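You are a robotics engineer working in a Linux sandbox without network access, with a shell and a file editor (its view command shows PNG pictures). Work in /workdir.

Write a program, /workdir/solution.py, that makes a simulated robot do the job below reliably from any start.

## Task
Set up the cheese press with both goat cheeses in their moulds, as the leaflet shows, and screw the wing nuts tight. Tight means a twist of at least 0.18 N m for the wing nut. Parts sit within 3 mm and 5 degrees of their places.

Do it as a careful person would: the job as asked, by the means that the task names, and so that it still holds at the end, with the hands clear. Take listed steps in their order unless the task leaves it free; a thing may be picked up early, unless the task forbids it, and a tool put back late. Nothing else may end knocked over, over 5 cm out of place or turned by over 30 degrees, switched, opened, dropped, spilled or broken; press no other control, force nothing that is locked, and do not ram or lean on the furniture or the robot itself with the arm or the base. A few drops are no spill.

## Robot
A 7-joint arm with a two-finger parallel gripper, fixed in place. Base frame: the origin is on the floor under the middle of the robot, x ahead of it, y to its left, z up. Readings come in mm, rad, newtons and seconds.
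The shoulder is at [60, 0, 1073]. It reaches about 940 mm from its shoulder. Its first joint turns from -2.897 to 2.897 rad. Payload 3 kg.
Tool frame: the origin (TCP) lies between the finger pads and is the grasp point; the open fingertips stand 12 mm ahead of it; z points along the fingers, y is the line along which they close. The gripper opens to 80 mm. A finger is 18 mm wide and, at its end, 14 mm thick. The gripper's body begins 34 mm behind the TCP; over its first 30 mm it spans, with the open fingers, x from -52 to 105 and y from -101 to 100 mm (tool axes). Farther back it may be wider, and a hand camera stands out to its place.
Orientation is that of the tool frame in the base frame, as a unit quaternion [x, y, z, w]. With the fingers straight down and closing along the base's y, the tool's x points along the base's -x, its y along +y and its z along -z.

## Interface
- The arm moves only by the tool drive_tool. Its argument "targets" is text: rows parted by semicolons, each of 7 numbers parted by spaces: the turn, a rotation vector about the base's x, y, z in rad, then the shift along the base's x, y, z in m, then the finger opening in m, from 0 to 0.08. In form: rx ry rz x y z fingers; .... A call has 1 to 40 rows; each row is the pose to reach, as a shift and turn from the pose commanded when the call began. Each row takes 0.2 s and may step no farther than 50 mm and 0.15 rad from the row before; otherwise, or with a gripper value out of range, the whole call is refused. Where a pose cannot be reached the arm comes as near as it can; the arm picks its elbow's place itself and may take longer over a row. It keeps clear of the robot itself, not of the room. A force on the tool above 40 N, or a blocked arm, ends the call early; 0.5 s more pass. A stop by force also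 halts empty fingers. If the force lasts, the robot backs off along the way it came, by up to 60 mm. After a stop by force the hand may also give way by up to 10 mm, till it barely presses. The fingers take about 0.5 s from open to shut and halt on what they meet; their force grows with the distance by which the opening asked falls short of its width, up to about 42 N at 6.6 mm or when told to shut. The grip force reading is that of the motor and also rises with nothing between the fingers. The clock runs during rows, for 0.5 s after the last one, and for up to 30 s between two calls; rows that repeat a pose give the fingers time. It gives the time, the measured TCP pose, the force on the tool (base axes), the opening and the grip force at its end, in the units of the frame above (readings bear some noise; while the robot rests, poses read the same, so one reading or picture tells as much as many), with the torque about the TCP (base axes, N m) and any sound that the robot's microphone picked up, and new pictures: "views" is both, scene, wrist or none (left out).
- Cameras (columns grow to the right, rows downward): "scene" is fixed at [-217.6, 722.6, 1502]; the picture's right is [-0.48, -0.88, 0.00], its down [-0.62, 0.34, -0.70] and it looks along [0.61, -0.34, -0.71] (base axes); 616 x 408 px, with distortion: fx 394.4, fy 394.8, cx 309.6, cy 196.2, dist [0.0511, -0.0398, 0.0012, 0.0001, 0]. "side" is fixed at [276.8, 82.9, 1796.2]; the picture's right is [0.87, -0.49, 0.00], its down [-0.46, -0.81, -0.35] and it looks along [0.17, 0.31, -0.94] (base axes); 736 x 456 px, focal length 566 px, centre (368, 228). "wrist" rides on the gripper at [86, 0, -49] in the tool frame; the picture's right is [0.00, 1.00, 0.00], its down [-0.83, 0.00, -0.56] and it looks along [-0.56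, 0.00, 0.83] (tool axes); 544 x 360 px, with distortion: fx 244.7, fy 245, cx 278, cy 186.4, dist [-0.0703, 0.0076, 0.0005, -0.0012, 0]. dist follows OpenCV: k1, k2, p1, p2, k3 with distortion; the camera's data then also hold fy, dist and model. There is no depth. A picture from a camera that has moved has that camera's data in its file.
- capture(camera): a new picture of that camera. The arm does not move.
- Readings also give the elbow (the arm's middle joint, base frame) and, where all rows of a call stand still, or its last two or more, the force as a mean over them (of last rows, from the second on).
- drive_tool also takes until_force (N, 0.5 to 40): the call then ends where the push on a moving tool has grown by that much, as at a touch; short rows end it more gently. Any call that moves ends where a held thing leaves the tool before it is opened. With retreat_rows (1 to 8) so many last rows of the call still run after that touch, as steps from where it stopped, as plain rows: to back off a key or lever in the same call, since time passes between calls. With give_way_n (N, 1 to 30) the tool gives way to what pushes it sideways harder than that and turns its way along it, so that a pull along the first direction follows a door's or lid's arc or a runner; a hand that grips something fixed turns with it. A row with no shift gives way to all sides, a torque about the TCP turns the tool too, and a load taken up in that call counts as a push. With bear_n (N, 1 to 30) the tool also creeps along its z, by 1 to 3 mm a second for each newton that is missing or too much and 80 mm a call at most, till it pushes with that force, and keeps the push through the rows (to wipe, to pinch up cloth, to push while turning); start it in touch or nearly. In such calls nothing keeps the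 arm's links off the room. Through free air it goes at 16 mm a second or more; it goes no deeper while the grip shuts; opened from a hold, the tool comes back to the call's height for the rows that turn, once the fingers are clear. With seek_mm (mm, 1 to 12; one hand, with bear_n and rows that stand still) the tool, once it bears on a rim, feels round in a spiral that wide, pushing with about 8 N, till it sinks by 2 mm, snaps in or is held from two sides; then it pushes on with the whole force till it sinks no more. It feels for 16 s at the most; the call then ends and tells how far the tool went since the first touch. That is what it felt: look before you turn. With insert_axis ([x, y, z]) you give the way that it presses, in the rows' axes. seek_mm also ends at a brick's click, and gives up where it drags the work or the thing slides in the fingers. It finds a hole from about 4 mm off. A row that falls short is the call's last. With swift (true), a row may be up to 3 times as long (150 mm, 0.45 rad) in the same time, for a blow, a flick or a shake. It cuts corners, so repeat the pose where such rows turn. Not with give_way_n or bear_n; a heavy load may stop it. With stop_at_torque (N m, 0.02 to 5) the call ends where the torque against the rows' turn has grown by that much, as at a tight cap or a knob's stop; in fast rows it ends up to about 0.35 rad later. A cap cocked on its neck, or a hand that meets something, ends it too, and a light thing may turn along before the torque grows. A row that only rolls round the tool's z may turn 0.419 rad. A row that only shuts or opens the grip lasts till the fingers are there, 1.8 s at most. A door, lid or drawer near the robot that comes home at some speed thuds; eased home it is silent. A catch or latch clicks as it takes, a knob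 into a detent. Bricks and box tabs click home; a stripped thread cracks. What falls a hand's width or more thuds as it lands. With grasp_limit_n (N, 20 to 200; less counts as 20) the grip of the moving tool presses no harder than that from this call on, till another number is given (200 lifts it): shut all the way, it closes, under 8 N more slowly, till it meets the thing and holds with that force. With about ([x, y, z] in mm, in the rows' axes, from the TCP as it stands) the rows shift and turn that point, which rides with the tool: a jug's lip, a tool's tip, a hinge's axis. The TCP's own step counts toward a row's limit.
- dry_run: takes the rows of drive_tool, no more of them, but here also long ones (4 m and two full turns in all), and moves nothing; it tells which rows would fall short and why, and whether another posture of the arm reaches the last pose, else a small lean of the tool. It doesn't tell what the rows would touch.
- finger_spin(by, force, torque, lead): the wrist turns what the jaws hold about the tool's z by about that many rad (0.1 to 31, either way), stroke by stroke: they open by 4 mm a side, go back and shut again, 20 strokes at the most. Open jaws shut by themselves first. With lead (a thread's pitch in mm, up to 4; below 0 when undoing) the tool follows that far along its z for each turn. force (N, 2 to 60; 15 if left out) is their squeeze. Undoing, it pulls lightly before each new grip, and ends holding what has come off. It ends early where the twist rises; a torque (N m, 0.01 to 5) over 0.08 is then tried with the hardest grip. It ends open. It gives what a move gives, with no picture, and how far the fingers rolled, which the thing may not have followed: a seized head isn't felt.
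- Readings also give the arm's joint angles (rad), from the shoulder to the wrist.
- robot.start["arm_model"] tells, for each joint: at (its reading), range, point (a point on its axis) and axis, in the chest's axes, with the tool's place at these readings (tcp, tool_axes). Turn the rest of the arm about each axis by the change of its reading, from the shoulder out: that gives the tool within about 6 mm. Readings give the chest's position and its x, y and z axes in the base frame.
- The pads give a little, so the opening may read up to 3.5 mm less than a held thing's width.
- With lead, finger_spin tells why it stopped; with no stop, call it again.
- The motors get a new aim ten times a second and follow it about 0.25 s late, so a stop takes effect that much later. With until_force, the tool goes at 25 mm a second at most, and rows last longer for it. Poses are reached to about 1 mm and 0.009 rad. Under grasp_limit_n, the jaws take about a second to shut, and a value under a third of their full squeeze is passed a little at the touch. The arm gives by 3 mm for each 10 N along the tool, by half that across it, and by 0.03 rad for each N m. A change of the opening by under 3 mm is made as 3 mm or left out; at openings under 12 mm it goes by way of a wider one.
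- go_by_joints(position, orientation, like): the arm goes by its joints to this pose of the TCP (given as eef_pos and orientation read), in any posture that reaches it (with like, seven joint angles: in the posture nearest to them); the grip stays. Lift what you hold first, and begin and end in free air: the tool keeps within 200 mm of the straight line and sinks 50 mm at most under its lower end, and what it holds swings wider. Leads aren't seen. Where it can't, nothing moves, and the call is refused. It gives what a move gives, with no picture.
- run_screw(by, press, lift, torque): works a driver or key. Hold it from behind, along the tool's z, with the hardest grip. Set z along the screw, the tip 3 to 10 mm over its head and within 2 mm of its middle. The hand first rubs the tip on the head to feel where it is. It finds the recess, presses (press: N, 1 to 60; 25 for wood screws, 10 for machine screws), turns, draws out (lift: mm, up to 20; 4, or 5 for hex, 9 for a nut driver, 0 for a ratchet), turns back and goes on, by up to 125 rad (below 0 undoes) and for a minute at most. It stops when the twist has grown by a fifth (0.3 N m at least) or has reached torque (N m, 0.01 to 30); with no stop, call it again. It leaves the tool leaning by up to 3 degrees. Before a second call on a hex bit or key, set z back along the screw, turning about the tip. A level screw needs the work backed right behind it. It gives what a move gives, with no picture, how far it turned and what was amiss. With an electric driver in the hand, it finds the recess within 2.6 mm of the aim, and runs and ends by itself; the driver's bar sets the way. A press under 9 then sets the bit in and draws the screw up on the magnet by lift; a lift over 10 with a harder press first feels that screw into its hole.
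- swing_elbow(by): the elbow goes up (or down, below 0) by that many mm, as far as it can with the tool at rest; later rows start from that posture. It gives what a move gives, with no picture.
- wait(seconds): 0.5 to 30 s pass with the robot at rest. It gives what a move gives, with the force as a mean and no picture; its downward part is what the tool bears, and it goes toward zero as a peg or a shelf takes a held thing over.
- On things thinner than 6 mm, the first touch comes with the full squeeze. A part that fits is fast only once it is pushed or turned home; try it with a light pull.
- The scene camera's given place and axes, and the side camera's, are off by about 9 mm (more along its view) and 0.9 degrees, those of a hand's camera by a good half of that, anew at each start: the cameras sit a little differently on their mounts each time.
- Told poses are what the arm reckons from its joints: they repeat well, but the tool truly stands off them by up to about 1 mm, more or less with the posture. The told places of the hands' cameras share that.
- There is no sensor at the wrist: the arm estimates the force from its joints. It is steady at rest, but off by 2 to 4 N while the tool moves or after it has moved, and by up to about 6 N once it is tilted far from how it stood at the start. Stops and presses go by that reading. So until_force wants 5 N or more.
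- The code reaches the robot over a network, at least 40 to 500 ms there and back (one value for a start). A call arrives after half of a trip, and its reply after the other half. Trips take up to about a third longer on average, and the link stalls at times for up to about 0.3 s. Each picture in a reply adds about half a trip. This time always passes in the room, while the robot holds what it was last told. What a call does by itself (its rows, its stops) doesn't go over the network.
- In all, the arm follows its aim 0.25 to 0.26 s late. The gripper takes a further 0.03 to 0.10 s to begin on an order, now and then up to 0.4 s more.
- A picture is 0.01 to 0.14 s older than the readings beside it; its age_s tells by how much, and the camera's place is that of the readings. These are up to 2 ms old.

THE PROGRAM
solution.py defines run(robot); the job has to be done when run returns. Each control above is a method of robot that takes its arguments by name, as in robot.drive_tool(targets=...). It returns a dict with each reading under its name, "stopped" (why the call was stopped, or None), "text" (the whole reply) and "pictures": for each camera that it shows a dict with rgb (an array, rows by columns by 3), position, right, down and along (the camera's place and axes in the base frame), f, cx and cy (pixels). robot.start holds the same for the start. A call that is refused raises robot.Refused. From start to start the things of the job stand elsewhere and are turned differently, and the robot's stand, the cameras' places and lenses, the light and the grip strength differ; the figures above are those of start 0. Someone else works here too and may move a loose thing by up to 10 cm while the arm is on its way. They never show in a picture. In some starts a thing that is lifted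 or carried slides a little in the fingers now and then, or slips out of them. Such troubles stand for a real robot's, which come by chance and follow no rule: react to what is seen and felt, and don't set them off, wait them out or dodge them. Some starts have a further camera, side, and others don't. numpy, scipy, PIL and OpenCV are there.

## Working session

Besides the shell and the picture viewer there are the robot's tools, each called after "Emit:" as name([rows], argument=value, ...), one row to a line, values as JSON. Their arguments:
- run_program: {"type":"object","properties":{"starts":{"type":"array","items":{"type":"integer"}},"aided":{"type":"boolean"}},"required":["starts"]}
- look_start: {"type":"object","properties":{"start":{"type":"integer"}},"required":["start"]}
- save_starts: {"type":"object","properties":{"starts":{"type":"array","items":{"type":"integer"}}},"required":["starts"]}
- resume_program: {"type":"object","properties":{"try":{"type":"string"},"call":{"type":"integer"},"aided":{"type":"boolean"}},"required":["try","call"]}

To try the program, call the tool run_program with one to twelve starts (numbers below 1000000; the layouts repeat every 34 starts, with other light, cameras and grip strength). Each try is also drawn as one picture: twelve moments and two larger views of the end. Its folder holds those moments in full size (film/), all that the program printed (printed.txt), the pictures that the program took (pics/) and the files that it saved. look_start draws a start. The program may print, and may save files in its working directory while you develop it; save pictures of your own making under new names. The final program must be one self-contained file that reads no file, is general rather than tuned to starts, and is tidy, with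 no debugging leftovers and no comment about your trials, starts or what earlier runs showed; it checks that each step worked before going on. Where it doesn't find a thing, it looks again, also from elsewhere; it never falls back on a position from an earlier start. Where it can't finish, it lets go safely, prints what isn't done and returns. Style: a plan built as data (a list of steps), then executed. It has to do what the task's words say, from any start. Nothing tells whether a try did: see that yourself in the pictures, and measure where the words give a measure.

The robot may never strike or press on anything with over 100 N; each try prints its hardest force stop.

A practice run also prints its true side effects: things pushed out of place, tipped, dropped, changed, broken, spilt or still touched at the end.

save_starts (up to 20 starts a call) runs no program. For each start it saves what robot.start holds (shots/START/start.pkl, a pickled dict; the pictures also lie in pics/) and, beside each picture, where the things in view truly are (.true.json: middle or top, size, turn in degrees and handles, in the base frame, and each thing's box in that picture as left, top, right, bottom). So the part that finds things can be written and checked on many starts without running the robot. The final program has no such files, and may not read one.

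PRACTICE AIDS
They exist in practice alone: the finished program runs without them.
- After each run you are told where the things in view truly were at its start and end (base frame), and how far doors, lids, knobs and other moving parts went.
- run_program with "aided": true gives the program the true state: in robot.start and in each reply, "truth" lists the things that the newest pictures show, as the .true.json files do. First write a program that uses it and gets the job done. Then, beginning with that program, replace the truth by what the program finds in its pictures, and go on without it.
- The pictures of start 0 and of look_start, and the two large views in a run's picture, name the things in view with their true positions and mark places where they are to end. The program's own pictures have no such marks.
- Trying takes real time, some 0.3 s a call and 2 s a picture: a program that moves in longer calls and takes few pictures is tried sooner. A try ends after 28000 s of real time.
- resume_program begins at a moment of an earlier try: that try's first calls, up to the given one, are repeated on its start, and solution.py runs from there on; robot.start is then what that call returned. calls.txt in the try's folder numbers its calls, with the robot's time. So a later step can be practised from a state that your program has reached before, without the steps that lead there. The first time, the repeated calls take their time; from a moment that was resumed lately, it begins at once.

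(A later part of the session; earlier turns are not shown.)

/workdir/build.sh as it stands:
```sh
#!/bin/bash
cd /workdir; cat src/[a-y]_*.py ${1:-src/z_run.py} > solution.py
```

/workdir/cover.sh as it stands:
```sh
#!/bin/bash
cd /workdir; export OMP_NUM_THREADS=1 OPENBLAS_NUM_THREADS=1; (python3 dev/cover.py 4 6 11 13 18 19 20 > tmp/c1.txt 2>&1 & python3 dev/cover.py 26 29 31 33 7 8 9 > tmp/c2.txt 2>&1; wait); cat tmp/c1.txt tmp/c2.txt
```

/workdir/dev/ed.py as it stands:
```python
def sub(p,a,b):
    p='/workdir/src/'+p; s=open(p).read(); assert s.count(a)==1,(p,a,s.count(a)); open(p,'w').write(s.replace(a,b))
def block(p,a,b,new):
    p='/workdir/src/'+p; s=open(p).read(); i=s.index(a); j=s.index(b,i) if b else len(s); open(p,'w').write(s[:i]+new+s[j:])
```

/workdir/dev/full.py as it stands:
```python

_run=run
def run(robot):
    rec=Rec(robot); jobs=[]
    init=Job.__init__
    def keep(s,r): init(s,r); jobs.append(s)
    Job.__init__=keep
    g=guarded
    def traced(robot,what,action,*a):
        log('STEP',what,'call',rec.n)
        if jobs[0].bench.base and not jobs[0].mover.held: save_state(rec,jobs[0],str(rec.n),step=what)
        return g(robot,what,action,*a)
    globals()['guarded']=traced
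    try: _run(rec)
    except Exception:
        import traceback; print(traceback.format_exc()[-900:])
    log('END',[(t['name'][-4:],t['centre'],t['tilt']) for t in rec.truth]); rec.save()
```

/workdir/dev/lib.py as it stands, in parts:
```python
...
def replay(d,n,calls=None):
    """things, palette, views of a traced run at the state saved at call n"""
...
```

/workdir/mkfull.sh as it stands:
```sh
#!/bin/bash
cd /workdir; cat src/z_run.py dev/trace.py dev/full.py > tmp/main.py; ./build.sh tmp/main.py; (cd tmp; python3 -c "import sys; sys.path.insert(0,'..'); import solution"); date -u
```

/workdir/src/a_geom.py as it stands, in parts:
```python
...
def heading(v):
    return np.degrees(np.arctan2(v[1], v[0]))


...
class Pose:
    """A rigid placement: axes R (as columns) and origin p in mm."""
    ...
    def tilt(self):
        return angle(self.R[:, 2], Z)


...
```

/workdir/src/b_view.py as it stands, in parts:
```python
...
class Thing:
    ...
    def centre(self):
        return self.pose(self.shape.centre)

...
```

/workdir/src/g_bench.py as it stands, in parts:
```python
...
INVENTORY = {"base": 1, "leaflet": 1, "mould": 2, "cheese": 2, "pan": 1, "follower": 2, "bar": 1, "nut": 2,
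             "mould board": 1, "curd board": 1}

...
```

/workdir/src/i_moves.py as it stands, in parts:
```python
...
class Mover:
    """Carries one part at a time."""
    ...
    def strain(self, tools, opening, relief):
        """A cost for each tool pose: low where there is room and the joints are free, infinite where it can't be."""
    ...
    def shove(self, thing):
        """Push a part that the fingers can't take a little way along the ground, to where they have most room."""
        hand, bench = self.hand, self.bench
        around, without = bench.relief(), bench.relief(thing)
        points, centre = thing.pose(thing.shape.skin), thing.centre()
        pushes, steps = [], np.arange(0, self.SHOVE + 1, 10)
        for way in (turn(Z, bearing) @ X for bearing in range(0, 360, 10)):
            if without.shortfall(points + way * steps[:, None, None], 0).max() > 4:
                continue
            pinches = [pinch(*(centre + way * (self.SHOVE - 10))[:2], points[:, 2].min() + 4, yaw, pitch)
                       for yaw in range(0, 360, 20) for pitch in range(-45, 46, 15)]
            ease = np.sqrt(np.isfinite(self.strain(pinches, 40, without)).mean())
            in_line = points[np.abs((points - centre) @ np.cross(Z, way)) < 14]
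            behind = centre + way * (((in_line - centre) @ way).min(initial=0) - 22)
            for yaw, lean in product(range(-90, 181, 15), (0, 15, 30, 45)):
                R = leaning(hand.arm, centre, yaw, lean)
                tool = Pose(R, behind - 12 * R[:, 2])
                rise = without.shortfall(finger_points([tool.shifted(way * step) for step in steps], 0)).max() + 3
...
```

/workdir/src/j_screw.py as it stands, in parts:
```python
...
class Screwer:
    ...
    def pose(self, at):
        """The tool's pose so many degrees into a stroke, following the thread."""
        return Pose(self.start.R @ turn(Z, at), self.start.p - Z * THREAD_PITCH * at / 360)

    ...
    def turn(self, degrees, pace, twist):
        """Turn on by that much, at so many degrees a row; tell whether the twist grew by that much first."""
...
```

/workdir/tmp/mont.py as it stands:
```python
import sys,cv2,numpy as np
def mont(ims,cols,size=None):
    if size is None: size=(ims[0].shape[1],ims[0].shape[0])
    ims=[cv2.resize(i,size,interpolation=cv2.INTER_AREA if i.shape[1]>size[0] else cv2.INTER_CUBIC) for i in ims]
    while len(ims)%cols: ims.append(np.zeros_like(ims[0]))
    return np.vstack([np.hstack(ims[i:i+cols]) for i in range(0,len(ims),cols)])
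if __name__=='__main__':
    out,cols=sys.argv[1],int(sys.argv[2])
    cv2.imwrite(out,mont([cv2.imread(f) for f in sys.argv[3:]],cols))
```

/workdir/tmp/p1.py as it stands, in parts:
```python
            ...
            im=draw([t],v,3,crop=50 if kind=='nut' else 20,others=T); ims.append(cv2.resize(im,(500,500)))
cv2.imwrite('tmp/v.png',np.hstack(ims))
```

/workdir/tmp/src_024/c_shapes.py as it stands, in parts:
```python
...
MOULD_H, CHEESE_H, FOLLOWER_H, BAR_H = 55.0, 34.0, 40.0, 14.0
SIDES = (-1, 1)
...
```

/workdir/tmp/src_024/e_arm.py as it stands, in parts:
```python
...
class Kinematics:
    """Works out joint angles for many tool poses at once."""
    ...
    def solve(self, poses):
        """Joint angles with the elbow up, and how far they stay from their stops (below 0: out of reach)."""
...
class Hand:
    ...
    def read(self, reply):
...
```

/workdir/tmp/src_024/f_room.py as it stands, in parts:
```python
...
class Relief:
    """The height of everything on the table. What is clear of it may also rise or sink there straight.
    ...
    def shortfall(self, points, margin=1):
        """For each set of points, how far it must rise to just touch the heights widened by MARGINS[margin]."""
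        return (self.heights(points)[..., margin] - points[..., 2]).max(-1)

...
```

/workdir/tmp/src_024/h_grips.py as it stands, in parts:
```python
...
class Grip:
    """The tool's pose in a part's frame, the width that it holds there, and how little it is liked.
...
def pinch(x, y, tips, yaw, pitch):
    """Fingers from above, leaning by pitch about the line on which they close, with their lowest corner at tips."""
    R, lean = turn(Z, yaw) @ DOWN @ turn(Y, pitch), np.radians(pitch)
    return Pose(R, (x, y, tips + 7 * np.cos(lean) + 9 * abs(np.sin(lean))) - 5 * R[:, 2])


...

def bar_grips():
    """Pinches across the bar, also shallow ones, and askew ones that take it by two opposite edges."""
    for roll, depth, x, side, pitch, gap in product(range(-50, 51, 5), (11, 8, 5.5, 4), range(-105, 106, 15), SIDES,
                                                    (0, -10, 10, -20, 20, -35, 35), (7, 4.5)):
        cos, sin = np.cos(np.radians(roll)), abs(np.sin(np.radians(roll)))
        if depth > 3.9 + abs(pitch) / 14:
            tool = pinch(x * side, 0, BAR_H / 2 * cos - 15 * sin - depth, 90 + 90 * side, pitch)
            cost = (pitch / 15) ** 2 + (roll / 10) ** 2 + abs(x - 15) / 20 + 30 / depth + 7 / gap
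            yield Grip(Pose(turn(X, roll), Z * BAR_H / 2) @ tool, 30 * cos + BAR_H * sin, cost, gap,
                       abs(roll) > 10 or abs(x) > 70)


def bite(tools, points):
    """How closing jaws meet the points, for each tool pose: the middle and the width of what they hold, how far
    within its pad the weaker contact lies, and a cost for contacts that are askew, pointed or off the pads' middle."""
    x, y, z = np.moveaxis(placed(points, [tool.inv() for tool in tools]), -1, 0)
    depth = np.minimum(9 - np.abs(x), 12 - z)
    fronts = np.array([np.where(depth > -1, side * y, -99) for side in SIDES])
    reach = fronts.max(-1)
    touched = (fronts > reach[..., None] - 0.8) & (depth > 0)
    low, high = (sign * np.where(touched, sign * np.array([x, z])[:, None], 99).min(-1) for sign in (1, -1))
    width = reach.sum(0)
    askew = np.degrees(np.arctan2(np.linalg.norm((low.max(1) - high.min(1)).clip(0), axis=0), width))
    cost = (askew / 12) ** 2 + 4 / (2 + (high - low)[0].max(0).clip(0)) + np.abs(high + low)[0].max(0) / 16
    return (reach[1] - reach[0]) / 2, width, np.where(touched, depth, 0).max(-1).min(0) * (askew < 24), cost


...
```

```bash
cd /workdir && sed -n '/lay the bar over the rods call 88/,/call 98/p' runs/020_start33/log.txt | cut -c1-170; cat dev/mock.py dev/dbg.py dev/cover.py; ls runs/020_start33/pics | tr '\n' ' '
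```

```text
 438 STEP lay the bar over the rods call 88
 444 #89 drive 17 {'views': 'wrist'} t292 [429.9 691.6 868.2] F[-0.5 -1.8 1.0] M0.17 w79.9 g0.1 q3 -0.15 q7 -1.57 
 448 #90 drive 18 {'views': 'wrist'} t297 [419.3 730.1 878.3] F[0.9 -1.5 2.3] M0.15 w79.9 g0.1 q3 0.18 q7 -3.03 
 450 INSPECT bar True q0.87 [425.8 742.7 760.2] d[0.4 -0.7 1.1] r[0.8 -0.5 -0.1] tilt 28 roll -3 err[1.8 -0.3 2.2] tilt 28.4/27
 461 CHOOSE bar rest w32 o46 c28.0 makeshift lean 25
 478 #91 drive 40  t317 [352.0 789.4 878.7] F[-0.3 -0.5 1.7] M-0.07 w46.1 g0.1 q3 -0.31 q7 1.38 
 481 #92 drive 3 {'views': 'wrist'} t318 [351.7 789.3 813.9] F[-0.4 -0.6 1.7] M0.03 w46.1 g0.0 q3 -0.28 q7 1.37 
 481 REFIT bar q0.84 d[-0.0 -0.2 -0.3] r[-0.1 -0.1 0.1] err[1.8 -0.5 1.8] tilt 28.4/27
 483 #93 drive 7 {'until_force': 8} t321 [351.1 789.6 770.5] F[-1.8 -1.5 0.8] M-0.12 w46.1 g0.0 q3 -0.26 q7 1.40 
 486 #94 drive 10 {'until_force': 6} t323 [352.1 790.8 766.1] F[0.2 -1.4 2.8] M-0.04 w46.4 g1.3 q3 -0.25 q7 1.41 stopped in row 9: the force on the tool changed by as muc
 488 #95 drive 2  t324 [350.8 788.5 767.3] F[-0.6 -1.7 3.2] M-0.14 w46.4 g0.4 q3 -0.25 q7 1.38 
 489 #96 drive 2 {'grasp_limit_n': 200} t326 [350.4 788.4 766.3] F[-0.6 -2.4 1.7] M-0.03 w0.0 g19.5 q3 -0.25 q7 1.39 stopped in row 1: the force on the tool passed its li
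 489 SETBACK the fingers closed to 0 mm on the bar, not to 32 mm
 489 STEP free the hand call 96
 490 #97 drive 2  t327 [350.4 788.4 766.2] F[-0.1 -2.1 0.0] M-0.05 w29.9 g0.0 q3 -0.25 q7 1.39 
 492 #98 drive 6  t329 [350.6 788.7 825.9] F[-0.4 -2.4 1.8] M-0.12 w29.9 g0.0 q3 -0.26 q7 1.37 
 492 STEP lay the bar over the rods call 98
# kinematic mock: runs the program's logic with perfect knowledge and blank pictures
import sys,pickle,os,time,numpy as np
os.chdir('/workdir/tmp'); sys.path.insert(0,'/workdir')
import solution as S
from solution import Pose,Rotation,Z,X,Y,turn
class Mock:
    class Refused(Exception): pass
    def __init__(s,start,now=None):
        s.start=now or start; s.arm=S.Kinematics(start); r=s.start; s.pose=Pose(Rotation.from_quat(r['orientation']).as_matrix(),r['eef_pos']); s.w=80.; s.t=0; s.block=0; s.worst=9; s.q=np.array(r['joint angles'])
        s.pic=dict(pickle.load(open('/workdir/shots/0/start.pkl','rb'))['pictures']['wrist']); s.pic['rgb']=s.pic['rgb']*0+128; s.pics=0
    def reply(s,views=None,stopped=None):
        q,sl=s.q[None],s.arm.slack(s.q[None]); r={'time_s':s.t,'eef_pos':list(s.pose.p),'orientation':list(Rotation.from_matrix(s.pose.R).as_quat()),'grip_width':s.w,'gripper_force':10*(s.block>0),'wrist_force':[0,0,0],'moment':[0,0,0.5*(s.block==18)],'joint angles':list(q[0]),'stopped':stopped,'text':'','pictures':{}}
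        if sl[0]<0: print('UNREACHABLE',s.pose.p)
        if views:
            c=s.pose@S.NOMINAL_MOUNT; s.pics+=1; r['pictures']['wrist']=dict(s.pic,position=c.p,right=c.R[:,0],down=c.R[:,1],along=c.R[:,2])
        return r
    def capture(s,camera): return s.reply(camera)
    def swing_elbow(s,by): s.q=s.arm.solve([s.pose])[0][0]; return s.reply()
    def wait(s,seconds): s.t+=seconds; return s.reply()
    def drive_tool(s,targets,views=None,**k):
        rows=np.array([r.split() for r in targets.split(';')],float); assert len(rows)<=40; prev=s.pose
        for r in rows:
            p=s.pose.nudged(r[:6]*(1,1,1,1e3,1e3,1e3)); d=prev.step_to(p); a=np.linalg.norm(d[:3]); roll=abs(d[:3]@p.R[:,2])>0.999*a
            assert np.linalg.norm(d[3:])<=50 and a<=(0.419 if roll else 0.15) and 0<=r[6]<=.08,(d,r); tr=s.arm.follow(s.q,S.between(prev,p,13)); prev=p
            if tr is None: print('FELL SHORT',p.p.round(),s.q.round(2)); s.q=s.arm.solve([p])[0][0]
            else: s.q=tr[-1]
        if k.get('until_force')==6 and len(rows)>3 and not s.block: p=p.shifted(Z*5)
        s.pose=p; s.w=max(rows[-1,6]*1000,s.block); s.t+=.2*len(rows)+.8
        if rows[-1,6]*1000>s.block+3: s.block=0
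        return s.reply(views)
def stub(robot):
    S.support=lambda *a,**k:(0.8,1000.); S.fit=lambda *a,**k:None; S.Palette.match=lambda *a:1.0
    sq=S.Mover.__dict__.get('_sq') or S.Mover.squeeze; S.Mover._sq=sq
    def squeeze(self,kind,width): robot.block=max(width-1,2); self.hand.grip(0)
    def close(self): self.idle_twists.append(0); robot.block=18; self.hand.grip(0)
    S.Screwer.close=close
    S.Mover.squeeze=squeeze
if __name__=='__main__':
    tape=pickle.load(open(sys.argv[1]+'/tape.pkl','rb')); n=int(sys.argv[2])
    robot=Mock(pickle.load(open('/workdir/shots/0/start.pkl','rb')),[r for a,k,r in tape][n]); stub(robot); t=time.time(); S.run(robot); print('mock done',robot.t,robot.pics,time.time()-t)
# run one kind's placing on the mock, all earlier parts already in the press
import sys; sys.path.insert(0,'/workdir/dev')
from cover import *
def setup(n,kind):
    f=[f for f in GT if f.endswith(f'start{n}/data.pkl')][0]
    robot=Mock(pickle.load(open(f'/workdir/shots/{n}/start.pkl','rb'))); stub(robot); job=S.Job(S.Rec(robot)); b=job.bench
    for k,R,p,*_ in GT[f][1]:
        t=S.Thing(k,Pose(R,p)); t.quality=.8; b.things.append(t)
    b.base=b.of_kind('base')[0]; b.hand.line(b.hand.pose.shifted(Z*90))
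    for what,a,*args in S.PLAN[1:]:
        if args[0]==kind: break
        t=job.spare(args[0]); t.pose=job.seat(*args); job.parts[tuple(args)]=t
    return job
if __name__=='__main__':
    S._LOG=sys.stdout; _l=S.log; S.log=lambda *a:None if str(a[0])[0]=='#' or a[0] in('REFIT','EXAM') else _l(*a)
    job=setup(int(sys.argv[1]),sys.argv[2])
    for side in ([0] if sys.argv[2] in('bar','pan') else (-1,1)):
        S.guarded(job.hand.robot,'place',job.place,sys.argv[2],side) or S.guarded(job.hand.robot,'rec',job.mover.recover)
# planner coverage: whole plan on the kinematic mock, with surveyed poses
import sys,pickle,re,time,io,contextlib
sys.path.insert(0,'/workdir/dev')
from mock import *
GT=pickle.load(open('/workdir/tmp/gt.pkl','rb'))
def one(n,things):
    robot=Mock(pickle.load(open(f'/workdir/shots/{n}/start.pkl','rb'))); stub(robot)
    def survey(b):
        b.things=[]
        for k,R,p in things:
            t=S.Thing(k,Pose(R,p)); t.quality=.8; b.things.append(t)
        b.base=b.of_kind('base')[0]; b.hand.line(b.hand.pose.shifted(Z*90))
    S.Bench.survey=survey
    S._LOG=io.StringIO(); t=time.time(); out=io.StringIO()
    with contextlib.redirect_stdout(out): S._run(S.Rec(robot))
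    L=S._LOG.getvalue().split('\n')
    print(n,'t %.0f cpu %.0f'%(robot.t,time.time()-t),' '.join(l.split()[2][:3]+(':rest' if 'rest' in l else '')+':'+l.split()[-1]+('(%s)'%' '.join(l.split()[4:7]) if l.split()[2] in('nut','bar') else '') for l in L if 'CHOOSE' in l))
    for l in dict.fromkeys(out.getvalue().split('\n')):
        if l and 'took a twist' not in l and 'is set up' not in l and 'Not done' not in l: print('    ',l[:150])
    sys.stdout.flush()
if __name__=='__main__':
    for f,(m,th) in GT.items():
        n=int(re.search(r'start(\d+)',f).group(1))
        if len(sys.argv)>1 and str(n) not in sys.argv[1:]: continue
        one(n,[x[:3] for x in th])
000_scene.json 000_scene.png 000_side.json 000_side.png 000_wrist.json 000_wrist.png 002_wrist.json 002_wrist.png 004_wrist.json 004_wrist.png 005_wrist.json 005_wrist.png 007_wrist.json 007_wrist.png 008_wrist.json 008_wrist.png 010_wrist.json 010_wrist.png 011_wrist.json 011_wrist.png 013_wrist.json 013_wrist.png 015_wrist.json 015_wrist.png 016_wrist.json 016_wrist.png 018_wrist.json 018_wrist.png 020_wrist.json 020_wrist.png 021_wrist.json 021_wrist.png 027_wrist.json 027_wrist.png 033_wrist.json 033_wrist.png 034_wrist.json 034_wrist.png 036_wrist.json 036_wrist.png 037_wrist.json 037_wrist.png 042_wrist.json 042_wrist.png 047_wrist.json 047_wrist.png 048_wrist.json 048_wrist.png 050_wrist.json 050_wrist.png 051_wrist.json 051_wrist.png 056_wrist.json 056_wrist.png 061_wrist.json 061_wrist.png 062_wrist.json 062_wrist.png 064_wrist.json 064_wrist.png 065_wrist.json 065_wrist.png 070_wrist.json 070_wrist.png 075_wrist.json 075_wrist.png 076_wrist.json 076_wrist.png 078_wrist.json 078_wrist.png 079_wrist.json 079_wrist.png 084_wrist.json 084_wrist.png 089_wrist.json 089_wrist.png 090_wrist.json 090_wrist.png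 091_wrist.json 091_wrist.png 092_wrist.json 092_wrist.png 097_wrist.json 097_wrist.png 102_wrist.json 102_wrist.png 103_wrist.json 103_wrist.png 104_wrist.json 104_wrist.png 105_wrist.json 105_wrist.png 110_wrist.json 110_wrist.png 115_wrist.json 115_wrist.png 116_wrist.json 116_wrist.png 117_wrist.json 117_wrist.png 120_wrist.json 120_wrist.png 127_wrist.json 127_wrist.png 128_wrist.json 128_wrist.png 130_wrist.json 130_wrist.png 131_wrist.json 131_wrist.png 132_wrist.json 132_wrist.png 133_wrist.json 133_wrist.png 135_wrist.json 135_wrist.png 136_wrist.json 136_wrist.png 142_wrist.json 142_wrist.png 143_wrist.json 143_wrist.png 144_wrist.json 144_wrist.png 150_wrist.json 150_wrist.png 151_wrist.json 151_wrist.png 152_wrist.json 152_wrist.png 153_wrist.json 153_wrist.png 155_wrist.json 155_wrist.png 156_wrist.json 156_wrist.png 157_wrist.json 157_wrist.png 161_wrist.json 161_wrist.png 162_wrist.json 162_wrist.png 166_wrist.json 166_wrist.png 167_wrist.json 167_wrist.png 170_wrist.json 170_wrist.png 171_wrist.json 171_wrist.png 
```

View /workdir/runs/025_start33/pics/000_side.png

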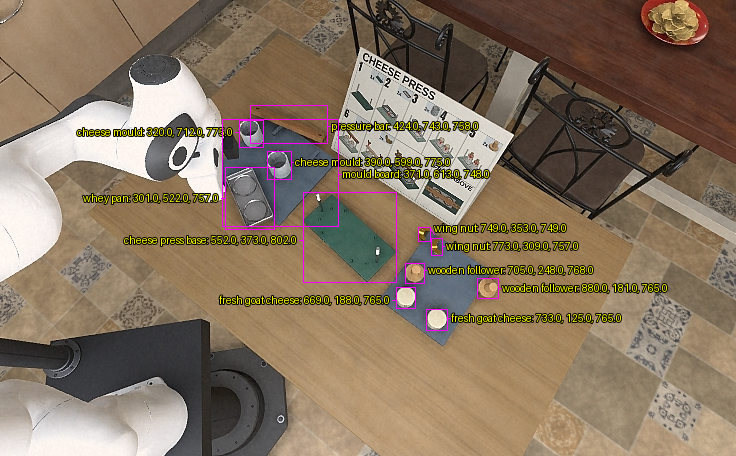

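```bash
cd /workdir && python3 - <<'EOF'
import sys; sys.path.insert(0,'dev')
from lib import *
ims=[cv2.imread(f'runs/020_start33/pics/{n}_wrist.png') for n in ('089','090','092','102')]
cv2.imwrite('tmp/v.png',cv2.resize(np.vstack([np.hstack(ims[:2]),np.hstack(ims[2:])]),None,fx=1.3,fy=1.3))
th,P,V,T=replay('020_start33',88,[89,90])
for t in th:
    if t.kind in('bar','mould board','curd board','leaflet','base','nut'): print(t.kind,t.pose.p,heading(t.pose.R[:,0]),t.pose.tilt())
EOF
```

```text
base [553.167 372.745 743.162] -52.55548273572628 0.04662474178715153
leaflet [686.936 501.863 740.603] -45.03283720763441 0.0059754319592773535
mould board [372.347 612.794 741.44 ] -46.06726496939976 0.015570604059368262
curd board [754.504 208.635 740.879] -45.03651370441272 0.02022837626141192
bar [423.42  740.754 752.877] -33.253487180759016 29.319711662898985
nut [761.562 309.282 759.005] 85.56658760448546 87.51564202568993
nut [740.462 359.06  750.316] 56.259267009813534 88.90072397309524
```

View /workdir/tmp/v.png

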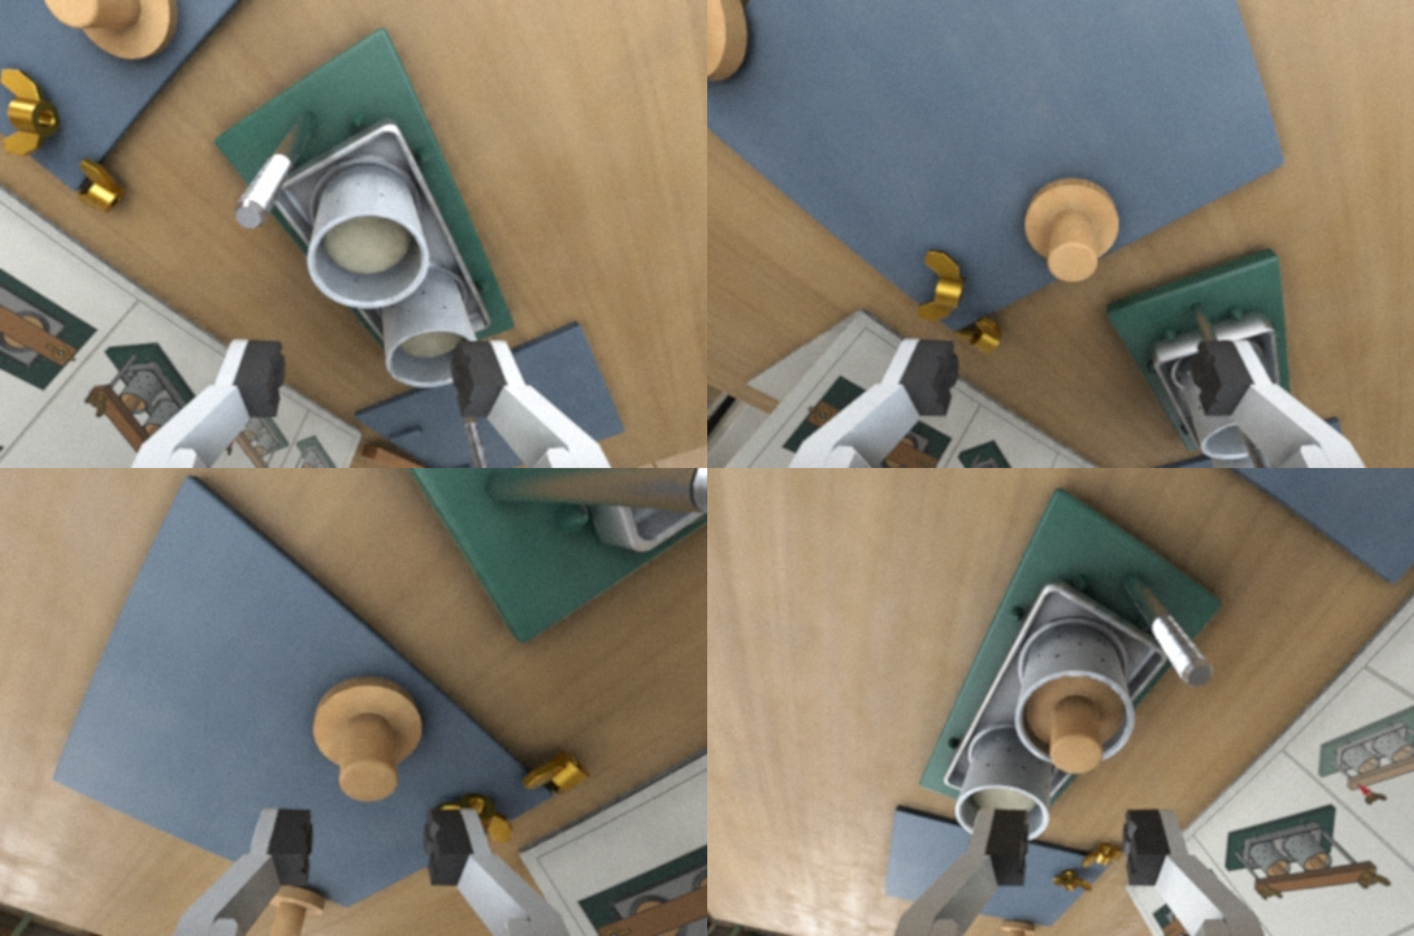

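```bash
cd /workdir && python3 - <<'EOF'
import sys; sys.path.insert(0,'dev')
from lib import *
th,P,V,T=replay('020_start33',88,[89,90,92])
ims=[V[i].rgb[...,::-1].astype(np.uint8) for i in (89,90,92)]
cv2.imwrite('tmp/v.png',np.hstack(ims))
bar=[t for t in th if t.kind=='bar'][0]
print(bar.pose.R); c=bar.pose(bar.shape.solids[0][0].corners); print(np.c_[c,np.hypot(c[:,0]-60,c[:,1])])
EOF
```

```text
[[ 0.835  0.46   0.3  ]
 [-0.548  0.742  0.387]
 [-0.045 -0.488  0.872]]
[[317.934 794.268 765.45  835.1  ]
 [322.137 799.684 777.657 841.553]
 [331.746 816.521 750.821 860.554]
 [335.948 821.938 763.027 867.023]
 [515.094 664.987 754.934 805.803]
 [519.296 670.404 767.141 812.646]
 [528.905 687.241 740.305 831.969]
 [533.108 692.657 752.511 838.812]]
```

View /workdir/tmp/v.png

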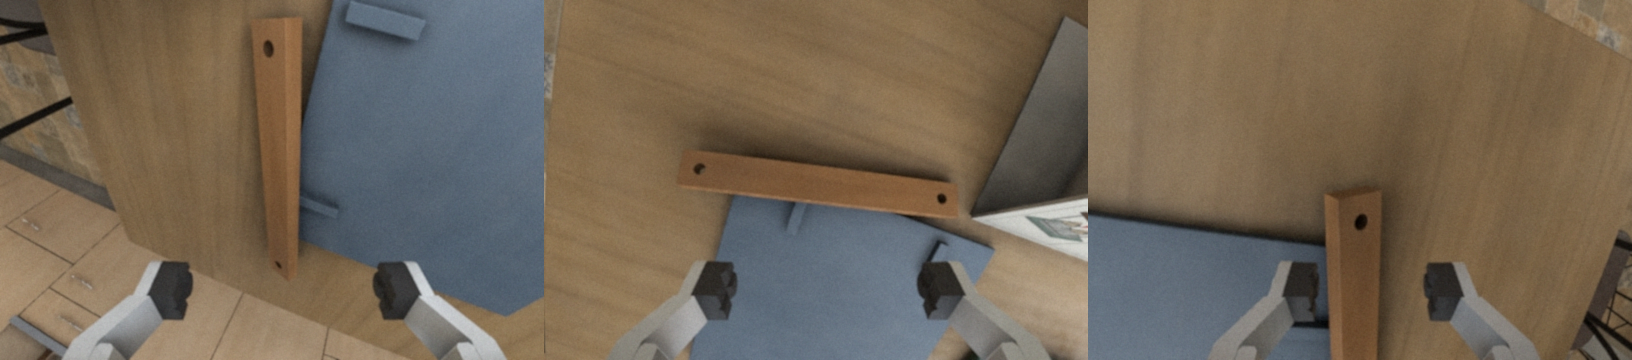

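```bash
cd /workdir && cat > tmp/b1.py <<'EOF'
import sys; sys.path.insert(0,'/workdir/dev')
from lib import *
th,P,V,T=replay('020_start33',88,[89,90,92])
S=pickle.load(open('runs/020_start33/state_88.pkl','rb'))
for t in th:
    if t.kind in('mould board','curd board','leaflet','base'): t.pose.p[2]=740
bar=[t for t in th if t.kind=='bar'][0]
bar.pose=Pose(turn(bar.pose.R[:,0],1.5)@bar.pose.R,bar.pose.p); bar.pose.p+=np.array([424,743,758.])-bar.centre(); print(bar.pose.tilt(),bar.pose(bar.shape.corners)[:,2].min())
class H: arm=Kinematics(T[0][2])
class B: hand=H
m=Mover(B); around=Relief(th,740); 
G=[];I=[]
for roll, depth, x, side, pitch, gap in product(np.arange(-55,-29,2.5), (9,8,7,6,5,4), range(-105, 106, 15), SIDES,(0, -10, 10, -20, 20), (7, 4.5,3)):
    cos, sin = np.cos(np.radians(roll)), abs(np.sin(np.radians(roll)))
    for sg in (1,-1):
        tool = pinch(x * side, 0, BAR_H / 2 * cos - 15 * sin - depth, 90 + 90 * side, pitch)
        g=Grip(Pose(turn(X, sg*roll), Z * BAR_H / 2) @ tool, 30 * cos + BAR_H * sin, 0, gap)
        if (bar.pose@g.pose).R[2,2]<-0.6: G.append(g); I.append((sg*roll,depth,x,side,pitch,gap))
print(len(G))
c=np.concatenate([m.strain([bar.pose@g.pose for g in G[i:i+1000]],[g.opening for g in G[i:i+1000]],around) for i in range(0,len(G),1000)])
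I=np.array(I)
for d in (9,8,7,6,5,4):
    k=np.flatnonzero((I[:,1]==d)&np.isfinite(c)); k=k[np.argsort(c[k])]
    print('depth',d,len(k))
    for i in k[:6]: print('   ',I[i],round(c[i],1),'slack %.2f'%H.arm.solve([bar.pose@G[i].pose])[1][0])
EOF
OMP_NUM_THREADS=2 python3 tmp/b1.py
```

```text
27.826239723146188 739.581621880772
29700
depth 9 0
depth 8 1
    [ 40.   8. 105.  -1.  20.   7.] 17.5 slack 0.03
depth 7 4
    [ 42.5   7.  105.   -1.   10.    7. ] 7.1 slack 0.19
    [  42.5    7.  -105.     1.   -10.     7. ] 8.3 slack 0.19
    [ 42.5   7.  105.   -1.   20.    7. ] 8.9 slack 0.22
    [ 40.   7. 105.  -1.  20.   7.] 12.6 slack 0.06
depth 6 5
    [ 42.5   6.  105.   -1.   10.    7. ] 7.0 slack 0.20
    [  42.5    6.  -105.     1.   -10.     7. ] 7.4 slack 0.20
    [42.5  6.  90.  -1.  20.   7. ] 7.8 slack 0.28
    [ 42.5   6.  105.   -1.   20.    7. ] 8.0 slack 0.23
    [ 40.   6. 105.  -1.  20.   7.] 9.0 slack 0.08
depth 5 11
    [ 45.   5. 105.  -1.  10.   7.] 6.4 slack 0.32
    [ 42.5   5.  105.   -1.   10.    7. ] 6.9 slack 0.21
    [  42.5    5.  -105.     1.   -10.     7. ] 7.3 slack 0.21
    [ 40.   5. 105.  -1.  20.   7.] 7.4 slack 0.09
    [ 45.   5. 105.  -1.  20.   7.] 7.6 slack 0.33
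    [  45.    5. -105.    1.  -10.    7.] 7.6 slack 0.32
depth 4 15
    [45.  4. 90. -1. 10.  7.] 6.2 slack 0.37
    [ 45.   4. 105.  -1.  10.   7.] 6.3 slack 0.32
    [ 45.   4. -90.   1. -10.   7.] 6.6 slack 0.37
    [  45.    4. -105.    1.  -10.    7.] 6.7 slack 0.33
    [ 42.5   4.  105.   -1.   10.    7. ] 6.8 slack 0.22
    [ 40.   4. 105.  -1.  20.   7.] 6.9 slack 0.11
```

```bash
cd /workdir && cat > tmp/e2.py <<'EOF'
import sys; sys.path.insert(0,'dev')
from ed import *
block('h_grips.py','''def bar_grips''','''def bite''','''def bar_grips():
    """Pinches across the bar, also shallow ones, and askew ones that take it by two opposite edges."""
    rolls = [0] + [side * roll for side in SIDES for roll in np.r_[5:30:5, 30:51:2.5]]
    for roll, depth, x, side, pitch in product(rolls, (11, 9, 7, 5.5, 4), range(-105, 106, 15), SIDES,
                                               (0, -10, 10, -20, 20, -35, 35)):
        cos, sin = np.cos(np.radians(roll)), abs(np.sin(np.radians(roll)))
        bitten = depth - abs(pitch) / 14
        if bitten > 3.9:
            tool = pinch(x * side, 0, BAR_H / 2 * cos - 15 * sin - depth, 90 + 90 * side, pitch)
            tool = Pose(turn(X, roll), Z * BAR_H / 2) @ tool
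            cost = (pitch / 15) ** 2 + (roll / 10) ** 2 + abs(x - 15) / 20 + 200 / bitten ** 2
            for gap in (7, 4.5):
                yield Grip(tool, 30 * cos + BAR_H * sin, cost + 7 / gap, gap, abs(roll) > 10 or abs(x) > 70)


''')
sub('i_moves.py','''            if without.shortfall(points + way * steps[:, None, None], 0).max() > 4:
                continue
''','''            radii = [np.hypot(*(p - hand.arm.shoulder)[:2]) for p in (centre, centre + way * self.SHOVE)]
            if radii[1] > max(radii[0], 760) or without.shortfall(points + way * steps[:, None, None], 0).max() > 4:
                continue
''')
EOF
python3 tmp/e2.py; sed -i 's/job.spare(args\[0\])/job.spare(*args)/' dev/dbg.py; ./mkfull.sh; cat >> tmp/b1.py <<'EOF'
EOF
python3 - <<'EOF'
import re
s=open('/workdir/tmp/b1.py').read(); s=s[:s.index('G=[];I=[]')]+'''
t0=time.time(); G=sorted(bar_grips(),key=lambda g:g.cost); print(len(G),time.time()-t0)
c=np.concatenate([m.strain([bar.pose@g.pose for g in G[i:i+500]],[g.opening for g in G[i:i+500]],around) for i in range(0,len(G),500)])+[g.cost for g in G]; print(time.time()-t0)
for i in np.argsort(c)[:6]: print(c[i],G[i].cost,G[i].pose.p,G[i].pose.R[:,2],G[i].opening)
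'''
open('/workdir/tmp/b2.py','w').write(s)
EOF
OMP_NUM_THREADS=1 python3 tmp/b2.py
```

```text
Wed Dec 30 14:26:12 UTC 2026
27.826239723146188 739.581621880772
46980 2.5250632762908936
7.676474571228027
36.17668618782686 29.068927915518824 [-104.132   -0.951    8.038] [-0.174  0.665 -0.726] 45.57658301092296
38.872606948235585 30.568927915518824 [-104.132   -0.951    8.038] [-0.174  0.665 -0.726] 45.57658301092296
39.7027319601651 32.73940156184253 [-104.132   -1.964    9.144] [-0.174  0.665 -0.726] 45.57658301092296
40.67568928293772 31.783407297830376 [-103.29    -1.609    8.756] [-0.342  0.635 -0.693] 45.57658301092296
41.57610482350183 34.23940156184253 [-104.132   -1.964    9.144] [-0.174  0.665 -0.726] 45.57658301092296
42.34438589679285 29.720907297830376 [-103.29    -1.977    9.356] [-0.342  0.604 -0.72 ] 45.980359829180884
```

```bash
cd /workdir && timeout 560 ./cover.sh | cut -c1-330
```

```text
4 t 628 cpu 41 pan:2 mou:0 mou:1 che:2 che:20 fol:0 fol:0 bar:6(w31 o45 c2.9) nut:5(w46 o66 c1.9) nut:rest:15(w13 o33 c1.9) nut:0(w45 o65 c5.0)
6 t 676 cpu 56 pan:14 mou:0 mou:0 che:1 che:0 fol:10 fol:39 bar:11(w32 o46 c3.7) nut:rest:15(w45 o65 c3.5) nut:rest:15(w45 o65 c3.7) nut:0(w45 o65 c4.5) nut:5(w46 o66 c2.1)
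Traceback (most recent call last):
  File "/workdir/dev/cover.py", line 25, in <module>
    one(n,[x[:3] for x in th])
    ~~~^^^^^^^^^^^^^^^^^^^^^^^
  File "/workdir/dev/cover.py", line 15, in one
    with contextlib.redirect_stdout(out): S._run(S.Rec(robot))
                                          ~~~~~~^^^^^^^^^^^^^^
  File "/workdir/solution.py", line 1714, in run
    if guarded(robot, what, action, job, *arguments):
       ~~~~~~~^^^^^^^^^^^^^^^^^^^^^^^^^^^^^^^^^^^^^^
  File "/workdir/solution.py", line 1703, in guarded
    action(*arguments)
    ~~~~~~^^^^^^^^^^^^
  File "/workdir/solution.py", line 1627, in place
    goal, grip = self.mover.choose(thing, chain([final], self.stages(thing)))
                 ~~~~~~~~~~~~~~~~~^^^^^^^^^^^^^^^^^^^^^^^^^^^^^^^^^^^^^^^^^^^
  File "/workdir/solution.py", line 1773, in g
    if after: after(self,x,r,*a,**k)
              ~~~~~^^^^^^^^^^^^^^^^^
  File "/workdir/solution.py", line 1781, in <lambda>
    _wrap(Mover,'choose',None,lambda s,x,r,t,goals:log('NOCHOICE',t.kind) if r[0] is None else log('CHOOSE',t.kind,'final' if r[0].guides else 'rest','w%.0f o%.0f c%.1f %s lean %.0f'%(r[1].width,r[1].opening,r[1].cost,'makeshift'*r[1].makeshift,angle((t.pose@r[1].pose).R[:,2],-Z))))
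                                                                                                                                                                                                                          ~~~~~~~~~~~^~~~~~~~~~~~~~~
TypeError: can't multiply sequence by non-int of type 'numpy.bool'
26 t 663 cpu 56 pan:6 mou:0 mou:0 che:0 che:1 fol:1 fol:6 bar:6(w31 o45 c2.9) nut:rest:5(w13 o33 c2.2) nut:0(w45 o65 c4.6) nut:rest:25(w13 o33 c2.3) nut:0(w45 o65 c4.7)
29 t 621 cpu 44 pan:8 mou:1 mou:14 che:9 che:17 fol:1 fol:1 bar:1(w30 o44 c13.5) nut:rest:0(w12 o32 c2.6) nut:0(w45 o65 c4.6) nut:5(w44 o64 c5.8)
31 t 604 cpu 41 pan:10 mou:0 mou:0 che:1 che:1 fol:0 fol:1 bar:1(w30 o44 c2.7) nut:5(w46 o66 c1.9) nut:5(w46 o66 c1.9)
Traceback (most recent call last):
  File "/workdir/dev/cover.py", line 25, in <module>
    one(n,[x[:3] for x in th])
    ~~~^^^^^^^^^^^^^^^^^^^^^^^
  File "/workdir/dev/cover.py", line 15, in one
    with contextlib.redirect_stdout(out): S._run(S.Rec(robot))
                                          ~~~~~~^^^^^^^^^^^^^^
  File "/workdir/solution.py", line 1714, in run
    if guarded(robot, what, action, job, *arguments):
       ~~~~~~~^^^^^^^^^^^^^^^^^^^^^^^^^^^^^^^^^^^^^^
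  File "/workdir/solution.py", line 1703, in guarded
    action(*arguments)
    ~~~~~~^^^^^^^^^^^^
  File "/workdir/solution.py", line 1627, in place
    goal, grip = self.mover.choose(thing, chain([final], self.stages(thing)))
                 ~~~~~~~~~~~~~~~~~^^^^^^^^^^^^^^^^^^^^^^^^^^^^^^^^^^^^^^^^^^^
  File "/workdir/solution.py", line 1773, in g
    if after: after(self,x,r,*a,**k)
              ~~~~~^^^^^^^^^^^^^^^^^
  File "/workdir/solution.py", line 1781, in <lambda>
    _wrap(Mover,'choose',None,lambda s,x,r,t,goals:log('NOCHOICE',t.kind) if r[0] is None else log('CHOOSE',t.kind,'final' if r[0].guides else 'rest','w%.0f o%.0f c%.1f %s lean %.0f'%(r[1].width,r[1].opening,r[1].cost,'makeshift'*r[1].makeshift,angle((t.pose@r[1].pose).R[:,2],-Z))))
                                                                                                                                                                                                                          ~~~~~~~~~~~^~~~~~~~~~~~~~~
TypeError: can't multiply sequence by non-int of type 'numpy.bool'
```

```bash
cd /workdir && sed -i "s/'makeshift'\*r\[1\].makeshift/'makeshift'*bool(r[1].makeshift)/" dev/trace.py && ./mkfull.sh && export OMP_NUM_THREADS=1 && (python3 dev/cover.py 11 13 > tmp/c1.txt 2>&1 & python3 dev/cover.py 33 18 > tmp/c2.txt 2>&1; wait); cat tmp/c1.txt tmp/c2.txt | cut -c1-300; rm -rf tmp/src_026; cp -r src tmp/src_026
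```

```text
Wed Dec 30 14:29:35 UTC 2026
11 t 623 cpu 48 pan:1 mou:0 mou:0 che:0 che:0 fol:1 fol:20 bar:rest:11(w33 o47 c16.2) bar:0(w30 o44 c2.7) nut:5(w46 o66 c3.8) nut:0(w46 o66 c1.8)
13 t 586 cpu 38 pan:2 mou:0 mou:0 che:1 che:1 fol:0 fol:0 bar:6(w31 o45 c2.9) nut:0(w46 o66 c1.8) nut:5(w46 o66 c2.1)
18 t 630 cpu 47 pan:1 mou:1 mou:0 che:0 che:1 fol:0 fol:1 bar:1(w30 o44 c2.7) nut:rest:0(w22 o42 c4.5) nut:5(w45 o65 c5.0) nut:0(w46 o66 c1.9)
33 t 652 cpu 61 pan:1 mou:0 mou:0 che:0 che:1 fol:0 fol:18 bar:rest:19(w32 o46 c29.1) bar:18(w32 o46 c4.5) nut:5(w46 o66 c1.9) nut:rest:0(w13 o33 c2.0) nut:0(w45 o65 c4.7)
```

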